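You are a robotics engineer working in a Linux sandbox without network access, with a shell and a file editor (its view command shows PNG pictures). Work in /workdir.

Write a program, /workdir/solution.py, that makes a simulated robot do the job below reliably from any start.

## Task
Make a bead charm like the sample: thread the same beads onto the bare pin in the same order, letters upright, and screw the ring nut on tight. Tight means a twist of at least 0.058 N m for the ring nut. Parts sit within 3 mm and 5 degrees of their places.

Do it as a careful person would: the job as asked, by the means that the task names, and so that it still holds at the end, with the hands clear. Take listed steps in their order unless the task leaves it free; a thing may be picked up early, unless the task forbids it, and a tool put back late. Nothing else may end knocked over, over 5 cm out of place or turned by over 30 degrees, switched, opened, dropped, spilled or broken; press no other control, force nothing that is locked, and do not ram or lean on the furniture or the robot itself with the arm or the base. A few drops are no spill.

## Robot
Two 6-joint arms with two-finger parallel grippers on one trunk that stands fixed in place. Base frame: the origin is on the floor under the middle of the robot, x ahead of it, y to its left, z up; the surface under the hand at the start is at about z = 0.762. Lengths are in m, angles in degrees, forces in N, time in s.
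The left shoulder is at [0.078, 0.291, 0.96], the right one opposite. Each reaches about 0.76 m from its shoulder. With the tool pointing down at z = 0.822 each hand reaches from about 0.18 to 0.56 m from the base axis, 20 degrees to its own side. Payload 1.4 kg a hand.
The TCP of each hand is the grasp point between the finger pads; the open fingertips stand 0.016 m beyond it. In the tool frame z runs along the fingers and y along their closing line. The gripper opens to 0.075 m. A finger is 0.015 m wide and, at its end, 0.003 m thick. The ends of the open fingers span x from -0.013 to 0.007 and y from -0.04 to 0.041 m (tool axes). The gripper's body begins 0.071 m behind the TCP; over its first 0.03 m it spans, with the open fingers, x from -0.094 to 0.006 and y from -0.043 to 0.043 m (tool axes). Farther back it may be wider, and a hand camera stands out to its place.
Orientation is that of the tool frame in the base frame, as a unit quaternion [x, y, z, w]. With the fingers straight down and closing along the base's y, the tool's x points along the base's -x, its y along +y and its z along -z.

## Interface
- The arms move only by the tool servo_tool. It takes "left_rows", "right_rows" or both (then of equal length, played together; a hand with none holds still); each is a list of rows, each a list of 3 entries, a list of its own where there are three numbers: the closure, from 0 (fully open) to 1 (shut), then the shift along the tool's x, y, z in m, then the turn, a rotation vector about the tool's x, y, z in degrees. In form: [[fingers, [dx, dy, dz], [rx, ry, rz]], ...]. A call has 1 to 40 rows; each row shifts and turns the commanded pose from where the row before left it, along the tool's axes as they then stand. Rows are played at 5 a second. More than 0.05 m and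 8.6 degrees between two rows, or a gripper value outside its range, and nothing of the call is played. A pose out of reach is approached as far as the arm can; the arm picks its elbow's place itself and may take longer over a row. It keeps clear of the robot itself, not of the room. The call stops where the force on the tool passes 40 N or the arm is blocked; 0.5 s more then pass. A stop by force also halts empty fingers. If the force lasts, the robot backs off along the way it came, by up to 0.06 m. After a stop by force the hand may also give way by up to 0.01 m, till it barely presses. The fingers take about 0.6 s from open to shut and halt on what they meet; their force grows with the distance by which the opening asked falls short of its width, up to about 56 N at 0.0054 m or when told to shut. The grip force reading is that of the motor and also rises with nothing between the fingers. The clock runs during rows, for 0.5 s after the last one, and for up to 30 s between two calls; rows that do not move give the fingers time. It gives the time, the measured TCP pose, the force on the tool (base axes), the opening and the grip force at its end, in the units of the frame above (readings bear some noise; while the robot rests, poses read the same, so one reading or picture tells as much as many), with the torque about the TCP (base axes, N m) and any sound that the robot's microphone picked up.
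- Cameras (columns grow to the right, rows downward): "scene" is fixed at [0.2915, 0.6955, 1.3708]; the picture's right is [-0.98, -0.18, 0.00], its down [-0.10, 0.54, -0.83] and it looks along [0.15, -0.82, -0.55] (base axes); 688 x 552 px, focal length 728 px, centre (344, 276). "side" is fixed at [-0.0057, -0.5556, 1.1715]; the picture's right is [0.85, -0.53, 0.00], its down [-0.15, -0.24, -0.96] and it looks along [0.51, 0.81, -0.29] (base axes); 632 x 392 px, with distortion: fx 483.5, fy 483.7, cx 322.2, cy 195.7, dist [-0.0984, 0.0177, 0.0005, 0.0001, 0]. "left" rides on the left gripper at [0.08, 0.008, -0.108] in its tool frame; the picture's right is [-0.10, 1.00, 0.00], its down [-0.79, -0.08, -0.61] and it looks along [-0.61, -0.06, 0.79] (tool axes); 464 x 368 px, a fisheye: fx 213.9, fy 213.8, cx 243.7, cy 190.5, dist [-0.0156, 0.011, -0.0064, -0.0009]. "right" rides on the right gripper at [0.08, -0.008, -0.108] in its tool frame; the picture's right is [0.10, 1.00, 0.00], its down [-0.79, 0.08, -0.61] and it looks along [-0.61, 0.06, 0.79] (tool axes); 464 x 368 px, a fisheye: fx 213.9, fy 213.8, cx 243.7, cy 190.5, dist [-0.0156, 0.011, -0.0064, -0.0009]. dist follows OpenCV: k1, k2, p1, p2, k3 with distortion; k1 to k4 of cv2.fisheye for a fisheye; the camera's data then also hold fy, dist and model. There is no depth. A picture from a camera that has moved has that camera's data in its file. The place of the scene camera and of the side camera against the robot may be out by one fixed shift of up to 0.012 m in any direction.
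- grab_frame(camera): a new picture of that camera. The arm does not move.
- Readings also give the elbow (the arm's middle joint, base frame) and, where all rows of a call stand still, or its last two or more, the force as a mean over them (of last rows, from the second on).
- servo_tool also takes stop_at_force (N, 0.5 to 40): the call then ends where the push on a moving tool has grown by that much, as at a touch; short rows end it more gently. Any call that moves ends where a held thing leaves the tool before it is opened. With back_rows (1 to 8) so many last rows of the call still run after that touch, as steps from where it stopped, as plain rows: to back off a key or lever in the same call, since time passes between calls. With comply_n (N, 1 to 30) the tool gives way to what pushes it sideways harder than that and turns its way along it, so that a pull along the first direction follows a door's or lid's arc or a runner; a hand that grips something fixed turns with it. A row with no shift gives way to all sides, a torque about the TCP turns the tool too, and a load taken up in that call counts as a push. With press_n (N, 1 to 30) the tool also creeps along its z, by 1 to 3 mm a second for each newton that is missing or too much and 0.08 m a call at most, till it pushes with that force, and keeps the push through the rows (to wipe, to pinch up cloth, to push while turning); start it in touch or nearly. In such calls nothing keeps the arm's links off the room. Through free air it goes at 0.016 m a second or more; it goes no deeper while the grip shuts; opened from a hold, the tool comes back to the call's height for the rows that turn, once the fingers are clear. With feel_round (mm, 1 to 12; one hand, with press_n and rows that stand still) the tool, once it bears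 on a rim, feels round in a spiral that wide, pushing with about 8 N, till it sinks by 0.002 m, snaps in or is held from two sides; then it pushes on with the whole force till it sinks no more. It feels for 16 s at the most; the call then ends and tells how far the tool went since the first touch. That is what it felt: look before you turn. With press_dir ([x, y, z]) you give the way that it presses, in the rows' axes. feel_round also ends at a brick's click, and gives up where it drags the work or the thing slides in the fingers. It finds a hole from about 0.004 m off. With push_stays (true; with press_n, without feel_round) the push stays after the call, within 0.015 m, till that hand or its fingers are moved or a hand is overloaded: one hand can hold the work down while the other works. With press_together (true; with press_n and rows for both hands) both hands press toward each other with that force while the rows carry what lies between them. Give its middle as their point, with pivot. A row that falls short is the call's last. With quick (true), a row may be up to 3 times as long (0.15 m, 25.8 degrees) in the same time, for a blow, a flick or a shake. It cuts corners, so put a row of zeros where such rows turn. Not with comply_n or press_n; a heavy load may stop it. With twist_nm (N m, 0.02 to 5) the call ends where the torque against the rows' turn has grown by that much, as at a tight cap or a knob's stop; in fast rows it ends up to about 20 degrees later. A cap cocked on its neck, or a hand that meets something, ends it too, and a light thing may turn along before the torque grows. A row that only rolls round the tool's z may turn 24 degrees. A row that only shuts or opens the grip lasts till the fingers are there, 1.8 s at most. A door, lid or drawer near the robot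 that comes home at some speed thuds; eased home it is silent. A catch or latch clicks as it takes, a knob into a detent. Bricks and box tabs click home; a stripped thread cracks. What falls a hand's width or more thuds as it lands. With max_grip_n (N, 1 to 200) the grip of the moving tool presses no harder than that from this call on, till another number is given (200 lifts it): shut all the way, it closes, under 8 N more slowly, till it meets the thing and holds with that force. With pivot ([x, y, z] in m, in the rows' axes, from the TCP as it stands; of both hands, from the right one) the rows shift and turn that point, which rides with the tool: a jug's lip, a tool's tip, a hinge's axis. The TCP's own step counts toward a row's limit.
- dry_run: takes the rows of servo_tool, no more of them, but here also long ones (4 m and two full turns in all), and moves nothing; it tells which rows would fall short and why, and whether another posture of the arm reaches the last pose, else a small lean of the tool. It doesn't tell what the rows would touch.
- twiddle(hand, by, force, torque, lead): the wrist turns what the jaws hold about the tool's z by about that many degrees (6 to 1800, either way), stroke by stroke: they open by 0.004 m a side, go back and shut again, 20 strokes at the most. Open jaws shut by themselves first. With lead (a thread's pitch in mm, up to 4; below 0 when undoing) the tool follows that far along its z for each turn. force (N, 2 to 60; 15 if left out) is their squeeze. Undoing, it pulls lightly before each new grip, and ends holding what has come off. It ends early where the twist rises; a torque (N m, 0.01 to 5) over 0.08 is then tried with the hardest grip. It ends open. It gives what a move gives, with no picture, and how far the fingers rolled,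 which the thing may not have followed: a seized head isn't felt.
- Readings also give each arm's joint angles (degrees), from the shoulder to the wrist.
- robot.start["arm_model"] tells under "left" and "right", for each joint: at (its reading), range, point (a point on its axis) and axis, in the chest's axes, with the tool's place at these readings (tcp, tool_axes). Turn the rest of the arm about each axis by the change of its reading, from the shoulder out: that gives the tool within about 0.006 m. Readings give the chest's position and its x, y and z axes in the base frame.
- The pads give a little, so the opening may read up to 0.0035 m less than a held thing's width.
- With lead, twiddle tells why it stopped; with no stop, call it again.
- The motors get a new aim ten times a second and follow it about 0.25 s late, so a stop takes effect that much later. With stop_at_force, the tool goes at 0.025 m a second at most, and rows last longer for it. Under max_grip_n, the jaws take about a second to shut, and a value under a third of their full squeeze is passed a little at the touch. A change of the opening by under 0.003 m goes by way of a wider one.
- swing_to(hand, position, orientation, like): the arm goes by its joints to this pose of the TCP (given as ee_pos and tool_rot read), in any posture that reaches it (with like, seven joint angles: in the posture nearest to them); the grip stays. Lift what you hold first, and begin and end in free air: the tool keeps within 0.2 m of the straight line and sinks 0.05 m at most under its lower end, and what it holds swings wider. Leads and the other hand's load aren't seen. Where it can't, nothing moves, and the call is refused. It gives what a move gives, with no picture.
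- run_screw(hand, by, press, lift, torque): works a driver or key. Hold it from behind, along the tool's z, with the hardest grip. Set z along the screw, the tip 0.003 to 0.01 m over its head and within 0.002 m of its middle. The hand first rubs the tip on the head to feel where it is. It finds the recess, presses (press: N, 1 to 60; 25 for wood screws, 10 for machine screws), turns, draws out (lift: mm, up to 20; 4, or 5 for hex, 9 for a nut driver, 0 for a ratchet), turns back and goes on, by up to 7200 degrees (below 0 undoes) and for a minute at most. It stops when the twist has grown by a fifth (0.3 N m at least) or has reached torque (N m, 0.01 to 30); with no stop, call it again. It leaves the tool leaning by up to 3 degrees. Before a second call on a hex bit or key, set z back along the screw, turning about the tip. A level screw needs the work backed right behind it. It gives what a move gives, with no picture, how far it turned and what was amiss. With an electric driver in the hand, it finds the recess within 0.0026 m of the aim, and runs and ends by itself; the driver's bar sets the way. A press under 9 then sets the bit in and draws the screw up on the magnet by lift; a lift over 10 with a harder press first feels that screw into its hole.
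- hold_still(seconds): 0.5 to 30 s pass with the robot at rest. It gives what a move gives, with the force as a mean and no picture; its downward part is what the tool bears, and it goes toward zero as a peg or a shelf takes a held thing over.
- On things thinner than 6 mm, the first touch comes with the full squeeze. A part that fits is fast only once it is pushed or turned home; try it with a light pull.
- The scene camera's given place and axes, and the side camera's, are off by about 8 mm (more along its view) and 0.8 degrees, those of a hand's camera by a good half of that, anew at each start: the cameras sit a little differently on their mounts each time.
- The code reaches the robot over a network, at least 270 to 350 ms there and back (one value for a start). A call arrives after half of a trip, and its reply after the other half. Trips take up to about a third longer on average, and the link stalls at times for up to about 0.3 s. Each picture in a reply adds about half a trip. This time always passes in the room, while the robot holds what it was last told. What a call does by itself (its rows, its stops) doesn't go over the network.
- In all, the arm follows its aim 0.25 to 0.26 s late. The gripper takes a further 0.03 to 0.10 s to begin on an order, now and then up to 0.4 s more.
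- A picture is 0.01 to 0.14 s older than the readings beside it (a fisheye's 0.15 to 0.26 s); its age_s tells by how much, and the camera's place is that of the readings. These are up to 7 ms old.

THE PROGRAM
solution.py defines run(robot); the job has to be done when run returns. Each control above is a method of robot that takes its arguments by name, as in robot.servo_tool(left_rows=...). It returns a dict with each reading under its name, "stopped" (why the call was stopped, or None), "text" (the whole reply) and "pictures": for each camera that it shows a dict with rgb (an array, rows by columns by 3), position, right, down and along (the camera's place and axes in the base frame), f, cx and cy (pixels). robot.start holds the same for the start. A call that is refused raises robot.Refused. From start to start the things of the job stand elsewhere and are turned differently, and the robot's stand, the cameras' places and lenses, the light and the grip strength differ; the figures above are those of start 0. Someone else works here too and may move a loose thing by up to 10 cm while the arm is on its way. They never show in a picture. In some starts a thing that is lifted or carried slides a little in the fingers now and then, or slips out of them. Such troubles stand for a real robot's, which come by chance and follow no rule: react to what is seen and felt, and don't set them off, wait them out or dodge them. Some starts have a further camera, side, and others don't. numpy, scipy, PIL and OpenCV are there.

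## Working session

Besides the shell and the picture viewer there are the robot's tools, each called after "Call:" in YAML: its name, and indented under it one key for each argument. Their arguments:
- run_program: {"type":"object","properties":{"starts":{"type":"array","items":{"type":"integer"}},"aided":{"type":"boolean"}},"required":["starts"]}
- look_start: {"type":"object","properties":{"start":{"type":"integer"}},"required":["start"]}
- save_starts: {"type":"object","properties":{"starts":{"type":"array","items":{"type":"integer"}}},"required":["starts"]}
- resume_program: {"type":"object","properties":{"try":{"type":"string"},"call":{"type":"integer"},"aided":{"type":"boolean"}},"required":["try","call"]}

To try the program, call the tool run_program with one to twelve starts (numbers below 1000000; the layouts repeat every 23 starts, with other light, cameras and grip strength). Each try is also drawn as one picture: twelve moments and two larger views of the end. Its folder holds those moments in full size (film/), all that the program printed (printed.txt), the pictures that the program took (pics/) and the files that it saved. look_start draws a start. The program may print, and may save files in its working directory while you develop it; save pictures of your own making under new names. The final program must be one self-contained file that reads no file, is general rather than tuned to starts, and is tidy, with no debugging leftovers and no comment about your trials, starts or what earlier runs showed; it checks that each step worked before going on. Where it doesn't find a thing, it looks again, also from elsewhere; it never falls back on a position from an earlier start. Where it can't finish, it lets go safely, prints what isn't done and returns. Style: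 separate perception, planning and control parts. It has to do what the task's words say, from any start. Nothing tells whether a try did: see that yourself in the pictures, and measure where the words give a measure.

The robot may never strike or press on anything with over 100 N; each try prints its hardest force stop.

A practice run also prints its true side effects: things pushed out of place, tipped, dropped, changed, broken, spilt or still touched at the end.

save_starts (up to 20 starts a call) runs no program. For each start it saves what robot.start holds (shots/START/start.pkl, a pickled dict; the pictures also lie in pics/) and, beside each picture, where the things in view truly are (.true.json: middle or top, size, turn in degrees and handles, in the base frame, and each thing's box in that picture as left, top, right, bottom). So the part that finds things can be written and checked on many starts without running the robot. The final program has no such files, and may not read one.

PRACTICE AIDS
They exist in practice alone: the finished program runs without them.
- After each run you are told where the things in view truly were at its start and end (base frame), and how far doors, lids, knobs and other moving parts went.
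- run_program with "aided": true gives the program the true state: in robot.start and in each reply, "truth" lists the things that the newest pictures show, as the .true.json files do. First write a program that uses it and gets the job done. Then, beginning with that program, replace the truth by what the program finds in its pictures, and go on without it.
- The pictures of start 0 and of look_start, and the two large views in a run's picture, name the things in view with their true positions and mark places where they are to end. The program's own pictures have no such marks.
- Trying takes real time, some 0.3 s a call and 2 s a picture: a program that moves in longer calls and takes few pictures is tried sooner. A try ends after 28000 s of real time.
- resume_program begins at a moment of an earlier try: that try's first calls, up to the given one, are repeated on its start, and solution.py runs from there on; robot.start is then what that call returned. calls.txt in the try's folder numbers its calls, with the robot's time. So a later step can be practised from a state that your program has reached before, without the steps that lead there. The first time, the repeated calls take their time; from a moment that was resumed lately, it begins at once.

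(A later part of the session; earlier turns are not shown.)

```bash
cd /workdir && cat src/32_chart.py; cat dev/trace.py dev/log.py
```

```text
# ======================================================================================
# Perception: the table and what stands on it
# ======================================================================================

CHART_CORNER, CHART_CELL, CHART_SIZE = np.array([0.10, -0.50]), 2.5 * MM, (480, 320)


def chart_cells(points):
    return (points[..., :2] - CHART_CORNER) / CHART_CELL


def look_up(chart, points):
    return sample(chart, chart_cells(points))


def chart_points(z):
    rows, columns = np.indices(CHART_SIZE)
    return np.dstack([CHART_CORNER[0] + CHART_CELL * columns, CHART_CORNER[1] + CHART_CELL * rows, np.full(CHART_SIZE, z)])


def distance_to(region):
    """For each cell of the chart the distance to the region, negative inside it."""
    outside, inside = (cv2.distanceTransform(m.astype(np.uint8), cv2.DIST_L2, 5) for m in (~region, region))
    return CHART_CELL * np.clip(np.where(region, 0.5 - inside, outside - 0.5), -400, 400)


def opened(region, radius):
    """The region without its parts that are too narrow for a disc."""
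    return distance_to(distance_to(region) < -radius) < radius


def filled(outline):
    return cv2.fillConvexPoly(np.zeros(CHART_SIZE, np.uint8), np.int32(16 * outline).reshape(-1, 2), 1, shift=4) > 0


def chart_votes(views, ground, z):
    """For each cell, how many views show a kind of ground there, and how many show the cell at all."""
    points, votes, seen = chart_points(z), 0.0, 0.0
    for view in views:
        pixels = view.project(points)
        weight = view.is_clear(pixels) * step((0.6 - np.linalg.norm(points - view.pose.p, axis=-1)) / 0.15)
        votes, seen = votes + weight * sample(view.likeness(ground), pixels), seen + weight
    return votes, seen


def chart_table(views, fixtures):
    """The distances from each cell to the bead board and to the clutter, which is whatever else hides the table."""
    wood, seen = chart_votes(views, "wood", TABLE_Z)
    table = filled(cv2.convexHull(cv2.findNonZero(np.uint8(opened(wood > 0.4 * seen + 0.2, 15 * MM)))))
    unknown = np.all([np.linalg.norm(chart_points(0)[..., :2] - place[:2], axis=-1) > 45 * MM for place in fixtures], axis=0)
    grey, seen_higher = chart_votes(views, "board", BOARD_Z)
    patches, count = ndimage.label(opened((grey > 0.45 * seen_higher + 0.1) & table & unknown, 8 * MM))
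    board = np.zeros(CHART_SIZE, bool)
    if count:
        largest = patches == 1 + np.argmax(np.bincount(patches.ravel())[1:])
        board = filled(cv2.boxPoints(cv2.minAreaRect(cv2.findNonZero(np.uint8(largest)))))
    clutter = opened((wood < np.minimum(0.15 * seen, 0.5) + 0.01) & ~board & unknown, 20 * MM)
    return distance_to(board), distance_to(clutter)


def find_sample(views):
    """The foot of the upright row of coloured beads."""
    cells, votes = chart_points(0)[::2, ::2], 0.0
    for view in views:
        coloured = np.max([view.likeness(hue) for hue in set(HUES.values()) - {"black", "white"}], axis=0) * view.clear
        heights = SAMPLE_FOOT_Z + STACK_LENGTH * np.linspace(0.05, 0.95, 10)
        votes = votes + np.mean([sample(coloured, view.project(cells + z * UP)) for z in heights], axis=0) ** 2
    peaks = ndimage.gaussian_filter(votes, 1) - ndimage.gaussian_filter(votes, 6)
    near = peaks >= 0.7 * peaks.max()
    near = ndimage.label(near)[0]
    near = near == near.flat[np.argmax(peaks)]
    return np.average(cells[near], axis=0, weights=peaks[near]) + SAMPLE_FOOT_Z * UP


def bead_evidence(views, kind, feet):
    """From -1 to 1, how much the views speak for the bead standing upright on each of the points."""
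    shape, total, count = kind.shape, 0.0, 0.0
    heights = shape.height * np.linspace(0.15, 0.85, 5)
    for view in views:
        facing = level(heading(view.pose.p - feet[0]) + np.linspace(-45, 45, 5))
        pixels = view.project(feet[:, None, None] + heights[:, None, None] * UP + 0.46 * shape.width * facing)
        off = (sample(view.tones, pixels) - COLOURS[kind.colour] + 0.15 * UP) * (1, 1, 0.6 if kind.colour in ("black", "white") else 0.15)
        best = np.sort(np.linalg.norm(off, axis=-1), axis=-1)[..., :3].mean(-1)
        weight = view.is_clear(pixels).all(-1) * (view.scale(feet[0]) / 1000) ** 2
        total, count = total + np.sum(weight * np.clip(1 - best / 0.25, -1, 1), axis=1), count + weight.sum(1)
    return total / (count + 0.5)


def stack_evidence(views, kind, foot):
    """How much the views speak for the bead standing within a few millimetres of a point on a pin."""
    return bead_evidence(views, kind, foot + MM * np.arange(-4, 5)[:, None] * UP).max()


def read_stack(views, foot):
    """The beads that fill a pin, from the bottom up, and the evidence for the least certain of them."""
    slack, length = 4, round(STACK_LENGTH / MM)
    feet = foot + MM * np.arange(-slack, length + slack + 2)[:, None] * UP
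    evidence = {kind: bead_evidence(views, kind, feet) for kind in BEADS}
    readings = []
    for start in range(2 * slack + 1):
        stacks = {0: (0.0, [], 1.0)}
        for filled_to, kind in product(range(length), BEADS):
            if filled_to in stacks:
                (score, kinds, weakest), height = stacks[filled_to], round(kind.shape.height / MM)
                value = evidence[kind][start + filled_to]
                longer = score + height * value, kinds + [kind], min(weakest, value)
                stacks[filled_to + height] = max(stacks.get(filled_to + height, longer), longer, key=itemgetter(0))
        readings += [stack for filled_to, stack in stacks.items() if abs(filled_to - length) <= 1]
    return max(readings, key=itemgetter(0))[1:]


@dataclass(eq=False)
class Thing:
    """A loose part, or the pin's gold collar; its landmark is the middle of what shows of it."""
    hue: str
    mark: Landmark
    kind: Kind = None
    R: np.ndarray = field(default_factory=lambda: np.eye(3))
    belief: float = 0.0

    @property
    def pose(self):
        return Pose(self.mark.place - self.R @ self.kind.shape.centroid, self.R)


class Scene:
    """What the pictures so far tell about the things on the table."""
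    BEAD_Z = TABLE_Z + 11 * MM

    def __init__(self):
        self.gauge, self.things, self.stack = Gauge(), [], []
        self.collar = self.tip = self.sample = self.board = self.clutter = self.nut_height = None

    @property
    def stack_top(self):
        return np.r_[self.tip.place[:2], PIN_FOOT_Z + sum(kind.shape.height for kind in self.stack)]

    def ground(self, point):
        return BOARD_Z if self.board is not None and look_up(self.board, point) < 0 else TABLE_Z

    def find(self, kind):
        return max((thing for thing in self.things if thing.kind is kind), key=lambda thing: thing.belief, default=None)

    def take_in(self, shots, gates=(2.5, 1.2)):
        """Find the known things among the shots' blobs, within ever fewer degrees, and adjust to them."""
        for gate in gates:
            for shot, thing in product(shots, self.things + [self.collar] * bool(self.collar)):
                if thing not in shot.fitted:
                    self._sight_blob(shot, thing, gate)
            self.gauge.adjust(shots, (4 * gate, 2 * gate))

    @staticmethod
    def _sight_blob(shot, thing, gate):
        point = shot.view.pose.inverse().apply(thing.mark.place)
        blobs = [blob for blob in shot.blobs if blob.hue == thing.hue and blob.is_bead_sized(norm(point))]
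        nearest = min(blobs, key=lambda blob: angle_between(blob.ray, point), default=None)
        shot.sightings.pop(thing.mark, None)
        if nearest and angle_between(nearest.ray, point) < gate:
            nearest.explained = True
            shows_in_part = thing.hue == "white" or thing.kind is RING_NUT or (thing.hue == "warm" and not thing.kind)
            shot.sight(thing.mark, nearest.ray * norm(point), (4 if shows_in_part else 1) * max(0.8 * MM, 0.003 * norm(point)))

    @staticmethod
    def _sight_match(shot, thing, match):
        seen = shot.view.pose.inverse().apply(match.pose.apply(match.kind.shape.centroid))
        shot.sight(thing.mark, seen, 0.0025 * norm(seen) * (2 if match.kind is RING_NUT else 1), 0.05 * norm(seen))
        shot.fitted.add(thing)

    def add_thing(self, hue, place):
        self.things.append(Thing(hue, self.gauge.add_landmark(place, (0.05, 0.05, 3 * MM))))
        return self.things[-1]

    def note_put_down(self, kind, pose):
        thing = self.add_thing(HUES[kind.colour], pose.apply(kind.shape.centroid))
        thing.kind, thing.belief = kind, 1.0
        self._set_turn(thing, come_to_rest(kind.shape, pose.R))

    def _may_lean(self, thing):
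        """Whether something is near enough to prop the thing up."""
        place = thing.mark.place
        others = [(other.mark.place, 27 * MM) for other in self.things if other is not thing]
        others += [(self.tip.place, 50 * MM), (self.sample, 65 * MM)]
        return -5 * MM < look_up(self.board, place) < 17 * MM or any(norm((place - at)[:2]) < reach for at, reach in others)

    def _set_turn(self, thing, R):
        """Note how a thing lies, and so at what height its middle is."""
        shape, mark = thing.kind.shape, thing.mark
        resting = come_to_rest(shape, R)
        is_level = not self._may_lean(thing) or norm(to_rotvec(resting @ R.T)) < (30 if shape is NUT else 9)
        thing.R = resting if is_level else R
        ground = self.ground(mark.place) if is_level else TABLE_Z
        mark.expected[2] = ground + shape.depth(thing.R) + thing.R[2] @ shape.centroid
        mark.spread[2] = (0.5 if is_level else 1.5) * MM

    def _identify(self, thing, shots):
        """Tell a thing's kind from the nearest shots that show it, or forget it if it is no part at all."""
        kinds, shots = kinds_of(thing.hue), [shot for shot in shots if thing.mark in shot.sightings]
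        nearest = sorted(shots, key=lambda shot: norm(shot.view.pose.p - thing.mark.place))[:3 if len(kinds) > 1 else 2]
        matches = [{match.kind: match for match in recognise(shot.view, kinds, thing.mark.place, 3)} for shot in nearest]
        beliefs = {kind: np.mean([found[kind].belief for found in matches] or [0]) for kind in kinds}
        thing.kind = max(kinds, key=beliefs.get)
        thing.belief = beliefs[thing.kind] * min(1, 0.4 + 0.1 * len(shots))
        if beliefs[thing.kind] < 0.3:
            self.things.remove(thing)
            return
        for shot, found in zip(nearest, matches):
            self._sight_match(shot, thing, found[thing.kind])
        self._set_turn(thing, stood_up(matches[0][thing.kind].pose.R))
        thing.mark.spread[2] = 2 * MM

    def inspect(self, shot, thing):
        """Tell anew from a near shot what a thing is and how it lies; it is forgotten if it has gone."""
        match, place = recognise(shot.view, kinds_of(thing.hue), thing.mark.place)[0], thing.mark.place
        seen = match.pose.apply(match.kind.shape.centroid)
        shot.sightings.pop(thing.mark, None)
        if match.belief < 0.35 or norm(on_sight_line(shot.view, seen, place, 1) - place) > 9 * MM or norm(seen - place) > 25 * MM:
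            self.things.remove(thing)
            return
        thing.kind, thing.belief, thing.mark = match.kind, match.belief, self.gauge.add_landmark(place, np.full(3, 2 * MM))
        self._set_turn(thing, match.pose.R)
        self._sight_match(shot, thing, match)
        self.gauge.adjust([shot])

    def follow_up(self, shot, thing):
        """Refine a thing's pose from a further shot; False if it isn't where it was."""
        match = track(shot.view, thing.kind, thing.pose, 6 * MM, 10)
        if match.belief < 0.3:
            return False
        self._set_turn(thing, thing.pose.toward(match.pose, 0.6).R)
        self._sight_match(shot, thing, match)
        self.gauge.adjust([shot], (20, 10, 5))
        return True

    def _is_on_a_pin(self, shot, blob):
        """Whether the blob may belong to the sample or to what is threaded on the pin."""
        feet = [self.sample] * (self.sample is not None) + ([self.tip.place] if self.tip else [])
        points = [np.r_[foot[:2], z] for foot in feet for z in np.arange(COLLAR_Z, PIN_TIP_Z + 0.035, 4 * MM)]
        return any(norm(np.cross(point, blob.ray)) < 11 * MM for point in shot.view.pose.inverse().apply(np.reshape(points, (-1, 3))))

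    def _clusters(self, shots, wanted, z, radius, support):
        """Hues and places on which the wanted blobs of at least so many shots agree, best supported first."""
        found = []
        for shot, blob in ((shot, blob) for shot in shots for blob in shot.blobs if wanted(blob)):
            place = shot.view.at_height(blob.ray, z)
            distance = norm(place - shot.view.pose.p)
            if blob.is_bead_sized(distance) and shot.view.pose.p[2] - z > 0.33 * distance and not self._is_on_a_pin(shot, blob):
                found.append((shot, blob.hue, place))
        while found:
            groups = [{other[0]: other for other in found if other[1] == hue and norm(other[2] - place) < radius}
                      for _, hue, place in found]
            group = list(max(groups, key=len).values())
            if len(group) < support:
                return
            hue, place = group[0][1], np.median([member[2] for member in group], axis=0)
            found = [other for other in found if other[1] != hue or norm(other[2] - place) > 1.6 * radius]
            yield hue, place

    def _is_vacant(self, place, things):
        """Whether a loose part could lie there beside these things."""
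        return (look_up(self.clutter, place) > 0 and all(norm(place - thing.mark.place) > 14 * MM for thing in things)
                and norm((place - self.sample)[:2]) > 35 * MM and norm((place - self.tip.place)[:2]) > 30 * MM)

    def discover(self, shots, support, hues=HUES.values()):
        """Add the things that so many of the shots show and that are not yet known."""
        def is_new(blob):
            return blob.hue in hues and blob.alone > 0.3 and not blob.explained

        for hue, place in self._clusters(shots, is_new, self.BEAD_Z, 8 * MM, support):
            if self._is_vacant(place, [thing for thing in self.things if thing.hue == hue]):
                thing = self.add_thing(hue, place)
                for shot in shots:
                    self._sight_blob(shot, thing, 2.5)
        self.take_in(shots)
        for thing in [thing for thing in self.things if not thing.kind]:
            self._identify(thing, shots)
        self.take_in(shots)
        ranked, self.things = sorted(self.things, key=lambda thing: -thing.belief), []
        for thing in ranked:
            if self._is_vacant(thing.mark.place, [other for other in self.things if other.hue == thing.hue]):
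                self.things.append(thing)

    def survey(self, shots):
        """Calibrate the arms on the beads that are alone in their hue, then find all the rest; False without a pin."""
        views = [shot.view for shot in shots]
        for hue in sorted(set(HUES.values()) - {"black"} - {thing.hue for thing in self.things}):
            clusters = self._clusters(shots, lambda blob: blob.hue == hue and blob.alone > 0.7, self.BEAD_Z, 0.05, 3)
            for _, place in islice(clusters, int(len(kinds_of(hue)) == 1)):
                self.add_thing(hue, place)
        self.take_in(shots, (12, 6, 3, 1.5))
        self.sample = find_sample(views)
        collars = [place for _, place in self._clusters(shots, lambda blob: blob.hue == "warm", COLLAR_Z, 10 * MM, 2)]
        evidence = [sum(max(find_pin_tip(view, np.r_[place[:2], PIN_TIP_Z], 12 * MM)[1] - 0.6, 0) for view in views)
                    for place in collars]
        if max(evidence, default=0) < 0.4:
            return False
        collar = collars[np.argmax(evidence)]
        self.tip = self.gauge.add_landmark(np.r_[collar[:2], PIN_TIP_Z], (5 * MM, 5 * MM, 0.3 * MM))
        self.collar = Thing("warm", self.gauge.add_landmark(collar, (0.05, 0.05, 2 * MM)))
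        for reach in (12 * MM, 5 * MM):
            for shot in shots:
                self.sight_tip(shot, reach)
            self.take_in(shots)
        for _ in range(2):
            self.board, self.clutter = chart_table(views, (self.sample, self.tip.place))
            self.discover(shots, 2)
            self.sample = find_sample(views)
        return True

    def sight_tip(self, shot, reach):
        """Look for the pin's free end, by way of the top bead once the pin is full; tells whether it showed."""
        if self.stack and self.stack_top[2] > PIN_TIP_Z - 18 * MM:
            top = self.stack[-1]
            middle = self.stack_top + top.shape.foot
            turns = turn(UP, (0,) if top.shape.is_round else (0, 22, 45, 68))
            match = track(shot.view, top, Pose(middle), reach, 1 if top.shape.is_round else 8, turns)
            point = on_sight_line(shot.view, match.pose.p, middle, 1) + self.tip.place - middle
            shows = match.belief > 0.35
        else:
            point, clarity = find_pin_tip(shot.view, self.tip.place, reach)
            shows = clarity > 0.65
        shot.sightings.pop(self.tip, None)
        if shows:
            seen = shot.view.pose.inverse().apply(point)
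            shot.sight(self.tip, seen, 0.002 * norm(seen))
        return shows

    def see_nut(self, shot):
        """The azimuth, modulo 180, of the ring of the nut on the pin, or None if it doesn't show; its height is noted."""
        middle = np.r_[self.tip.place[:2], self.nut_height]
        match = track(shot.view, RING_NUT, Pose(middle), 4 * MM, 6, turn(UP, np.arange(0, 180, 20)))
        if match.belief < 0.25:
            return None
        self.nut_height += 0.6 * (on_sight_line(shot.view, match.pose.p, middle, np.array([1, 1, 10]))[2] - self.nut_height)
        return heading(match.pose.R[:, 0])


import time as _time, traceback as _tb
_f = open('notes.txt', 'w')
TAP = None; JOB = None; _stack = []
def _fmt(x):
    if isinstance(x, np.ndarray): return ','.join('%.1f' % v for v in x.ravel())
    if isinstance(x, (float, np.floating)): return '%.2f' % x
    return str(x)
def say(*a): print(*map(_fmt, a), file=_f, flush=True)
def now(): return max(r.get('t', 0) for _, _, r, _ in TAP.log[-3:])
def tru(kind):
    t = TAP.truth.get(str(kind)); return t
def tc(kind):
    t = tru(kind); return np.array(t['centre']) if t else np.full(3, np.nan)
def tys(kind):
    t = tru(kind); return 'y%.0f t%.0f' % (t['yaw'], t['tilt']) if t else ''
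def ttip(): return np.r_[tc('charm pin')[:2], PIN_TIP_Z]
def tilt_of(R): return np.degrees(np.arccos(np.clip(R[2, 2], -1, 1)))
def wrapfn(owner, name, after=None, before=None, tag=False):
    f = owner[name] if isinstance(owner, dict) else getattr(owner, name)
    def g(*a, **k):
        if tag: _stack.append(name); TAP.tag = '/'.join(_stack)
        if before: before(*a, **k)
        try: r = f(*a, **k)
        except (Setback, Unfinished) as e:
            if not getattr(e, 'told', 0): say('!!', name, type(e).__name__, e); e.told = 1
            raise
        finally:
            if tag: _stack.pop(); TAP.tag = '/'.join(_stack)
        if after: after(r, *a, **k)
        return r
    if isinstance(owner, dict): owner[name] = g
    else: setattr(owner, name, g)
G = globals()
def _surveyed(r, job):
    sc = job.scene; say('survey t', now(), 'tip', (sc.tip.place - ttip())[:2] * 1e3, ''.join(k.letter or k.colour[0] for k in job.order), 'things', len(sc.things), 'missing', [str(k) for k in job.order + [RING_NUT] if not sc.find(k)])
def _grasp(g, arms, sc, th, like=None, un=()):
    say(' plan', 'LR'[arms.index(g.arm)], 'az %.0f lean %.0f%s eff %.0f cost %.1f' % (azimuth_of(g.pose), np.degrees(np.arcsin(g.pose.axis @ level(azimuth_of(g.pose)))), ('r%.0f' % np.degrees(np.arcsin(g.pose.R[2, 1])) if abs(g.pose.R[2, 1]) > .01 else '') + '*' * (not g.is_square), lean_against(right_way_up(th.kind.shape, g.pose.inverse() @ th.pose).axis), g.cost), 'at', th.pose.p * 1e3, 'err', (th.pose.p - tc(th.kind)) * 1e3, 'y%.0f t%.0f' % (heading(th.R[:, 0]), tilt_of(th.R)), '/', tys(th.kind), 'B', th.belief)
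_last = {}
def _held(r, shot, kind, inside, doubt=False):
    m = _fits[1:3]; P = shot.hand @ r
    if r is inside or norm(r.p - inside.p) > 1.2 * MM or angle_between(r.axis, inside.axis) > 3 or doubt:
        say('  held', 'UNSEEN' if r is inside else (r.p - inside.p) * 1e3, 'turn %.0f t%.0f' % (angle_between(r.axis, inside.axis), tilt_of(P.R)), '/', tys(kind), 'B', m[0].belief, 'cost', np.array([f.cost for f in _fits[1:]]).round(), 'ang %.0f' % angle_between(m[0].pose.axis, m[1].pose.axis), 'op', shot.view.opening * 1e3)
_fits = []
wrapfn(Patch, 'refine', lambda r, *a, **k: _fits.append(r))
def _relerr(job, hand):
    "believed minus true place of the load against the tip: depth, side, up"
    ld = hand.load; e = ((hand.pose @ ld.inside).p - job.scene.tip.place) - (tc(ld.kind) - ttip())
    return turn(UP, -azimuth_of(hand.pose)) @ e * 1e3
def _hover(r, job, hand, az, h, reach=0): say('  hover %.0f %.0f' % (az, h * 1e3), r, 'clar', _last.get('tip', 0), 'err', _relerr(job, hand), tys(hand.load.kind))
def _depth(r, job, hand):
    k = hand.load.kind; say('   depth', r * 1e3, 'true', (PIN_TIP_Z - tc(k)[2] + k.shape.height / 2) * 1e3, 'off', turn(UP, -azimuth_of(hand.pose))[:2, :2] @ (tc(k) - tc('charm pin'))[:2] * 1e3, 'pin', tys('charm pin'))
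def _ring(r, job, hand, az): say('  ring az %.0f ring %.0f' % (az, r % 180), '/ %.0f' % (tru(RING_NUT)['yaw'] % 180 if tru(RING_NUT) else -1), 'z', job.scene.nut_height * 1e3, tc(RING_NUT)[2] * 1e3, 'B', _last['track'].belief)
def _twist(r, job, hand, by, speed, tq): say('  twist by %.0f' % by, 'end %.0f' % azimuth_of(hand.pose), 'op', _last['op'], hand.opening * 1e3, 'F', hand.reply[hand.side + '_grasp_force'], (r or '')[:70][28:])
wrapfn(Job, 'survey', _surveyed, tag=True)
wrapfn(Job, 'add', before=lambda job, k: say('==', k, 't', now(), 'cpu %.0f' % _time.process_time()))
for _n in ('approach', 'pick', 'bring_to_pin', 'is_on_pin', 'thread', 'drop_bead', 'start_nut', 'tighten', 'check_charm', 'travel', 'check_load'): wrapfn(Job, _n, tag=_n not in ('travel', 'check_load'))
for _n in ('set_down', 'recover', 'look_at', 'sweep', 'jog'): wrapfn(Job, _n, before=lambda *a, n=_n: 'survey' in _stack[:1] and n == 'sweep' or say(' >', n), tag=True)
wrapfn(G, 'plan_grasp', _grasp)
def _route(r, arm, ob, start, goal, op, load=None):
    path = np.vstack([np.linspace(a, b, 30) for a, b in zip([start] + r, r)]); g = np.minimum(*[x[:, 0] for x in ob.arm_gaps(arm, path, op, load)])
    if g.min() < min(0.025, 0.8 * g[0], 0.8 * g[-1]): say('  ROUTE', len(r), np.array([g[0], g.min(), g[-1]]) * 1e3)
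wrapfn(G, 'plan_route', _route)
wrapfn(G, 'track', lambda r, *a, **k: _last.update(track=r))
wrapfn(G, 'find_pin_tip', lambda r, *a, **k: _last.update(tip=r[1]))
wrapfn(G, 'see_held', _held, lambda *a, **k: _fits.clear())
wrapfn(G, 'stack_evidence', lambda r, v, k, f: say('  stack', r, 'true z', tc(k)[2] * 1e3, tys(k)))
wrapfn(G, 'read_stack', lambda r, *a: say(' read', ''.join(k.letter or k.colour[0] for k in r[0]), r[1]))
wrapfn(G, 'plan_strokes', lambda r, *a: say(' range', np.array(r)))
wrapfn(Scene, 'inspect', lambda r, sc, shot, th: th in sc.things or say(' gone'))
wrapfn(Scene, 'follow_up', lambda r, sc, shot, th: say('  follow', r, 'err', (th.pose.p - tc(th.kind)) * 1e3, 'y%.0f t%.0f' % (heading(th.R[:, 0]), tilt_of(th.R)), 'B', _last['track'].belief))
wrapfn(Hand, 'ease_off', before=lambda h: h.bears_down and say('  TOUCH', h.reply[h.side + '_contact_force'][2]))
wrapfn(HoleSearch, 'best', lambda r, s: say('  aim', np.array([norm(r) * 1e3])))
wrapfn(Job, 'hover', _hover, tag=True)
wrapfn(Job, 'depth_on_pin', _depth, tag=True)
wrapfn(Job, 'face_ring', _ring, tag=True)
wrapfn(Job, 'twist', _twist, before=lambda job, hand, *a: _last.update(op=hand.opening * 1e3))
_run = run
def run(robot):
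    global TAP
    TAP = Tap(robot)
    try: _run(TAP)
    except Exception: say(_tb.format_exc()); print(_tb.format_exc()[-900:])
    finally: say('end t', now(), 'calls', len(TAP.log), 'cpu %.0f' % _time.process_time()); TAP.save()


import pickle as _pickle
np.set_printoptions(precision=4, suppress=True, linewidth=170)
class Tap:
    """records every call"""
    def __init__(s, robot):
        s._r = robot; s.start = robot.start; s.Refused = robot.Refused; s.log = [('start', {}, robot.start, '')]; s.tag = ''
        s.truth = {t['name']: t for t in robot.start.get('truth', [])}
    def __getattr__(s, name):
        f = getattr(s._r, name)
        def call(**kw):
            r = f(**kw); s.log.append((name, kw, _lean(r), s.tag))
            for t in r.get('truth', []) or []: s.truth[t['name']] = t
            return r
        return call
    def save(s):
        _pickle.dump([(n, kw, _lean(r), tag) for n, kw, r, tag in s.log], open('log.pkl', 'wb'))
def _lean(r): return dict(r, pictures={c: dict(p, rgb=None) for c, p in r.get('pictures', {}).items()})
```

```bash
cd /workdir && (time python pt.py) 2>&1 | tail -30 | cut -c1-170; cat nb.sh
```

```text
0 
1 b@54/-16:L16/10/0 c31 g14
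2 E@46/-11:R-25/10/-10* c39 g10
3 
4 A@302/108:L89/45/10* c29 g135
5 A@53/92:L-70/40/10 c22 g10
6 
7 K@47/148:L-27/45/0* c22 g20
8 
9 K@72/54:L-82/35/-10* c26 g26
10 w@304/123:L-7/5/0 c17 g206
11 K@272/101:L40/45/-10 c13 g203 | A@152/45:L-20/35/0 c24 g80
12 p@57/5:L-94/35/-10 c12 g16
13 t@331/117:R99/45/-10 c96 g177
14 A@57/24:L-54/35/-10 c18 g13
15 E@43/-109:L-100/-10/20* c27 g25 | M@52/22:L-6/0/-10* c22 g21
16 
17 
18 E@285/96:R93/40/0* c20 g111
19 M@40/67:R65/-5/-20* c32 g19
20 K@293/98:R98/45/-10 c18 g116
21 E@325/58:L1/35/10* c18 g218
22 M@282/100:L99/35/-10* c30 g112
207 [172  16   6   8   4   1] 1.0591321567406402

real	3m40.027s
user	3m37.287s
sys	0m2.880s
# brief notes: one line per part
for r in "$@"; do echo "#### $r"; awk '
/^==/{if(l)print l; l=$2" "$3":"; next}
/^ plan/{p=" "$2$4"/"$6"/c"$10; if($NF<0.5)p=p"(B"$NF")"; if(p!=lp)l=l p; lp=p; next}
/^  follow False/{l=l" FOLLOW-FAIL"; next}
/^  held/{if($2=="UNSEEN")l=l" unseen"; else {split($2,a,","); if(a[1]^2+a[3]^2>4||$4>3)l=l" slid("$2",a"$4","$8")"}; next}
/^  hover/{if($4!="True")l=l" notip"; e=$8; next}
/^  aim/{if(!(seen[NR-1]))l=l" ["e"]"; next}
/^   depth/{l=l" "int($2+.5)"/"int($4); next}
/^  stack/{l=l" s"$2; next}
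/^  ring|^  twist|^  follow|^ range/{next}
{l=l" <"$0">"}
END{print l}' runs/$r/notes.txt; done
```

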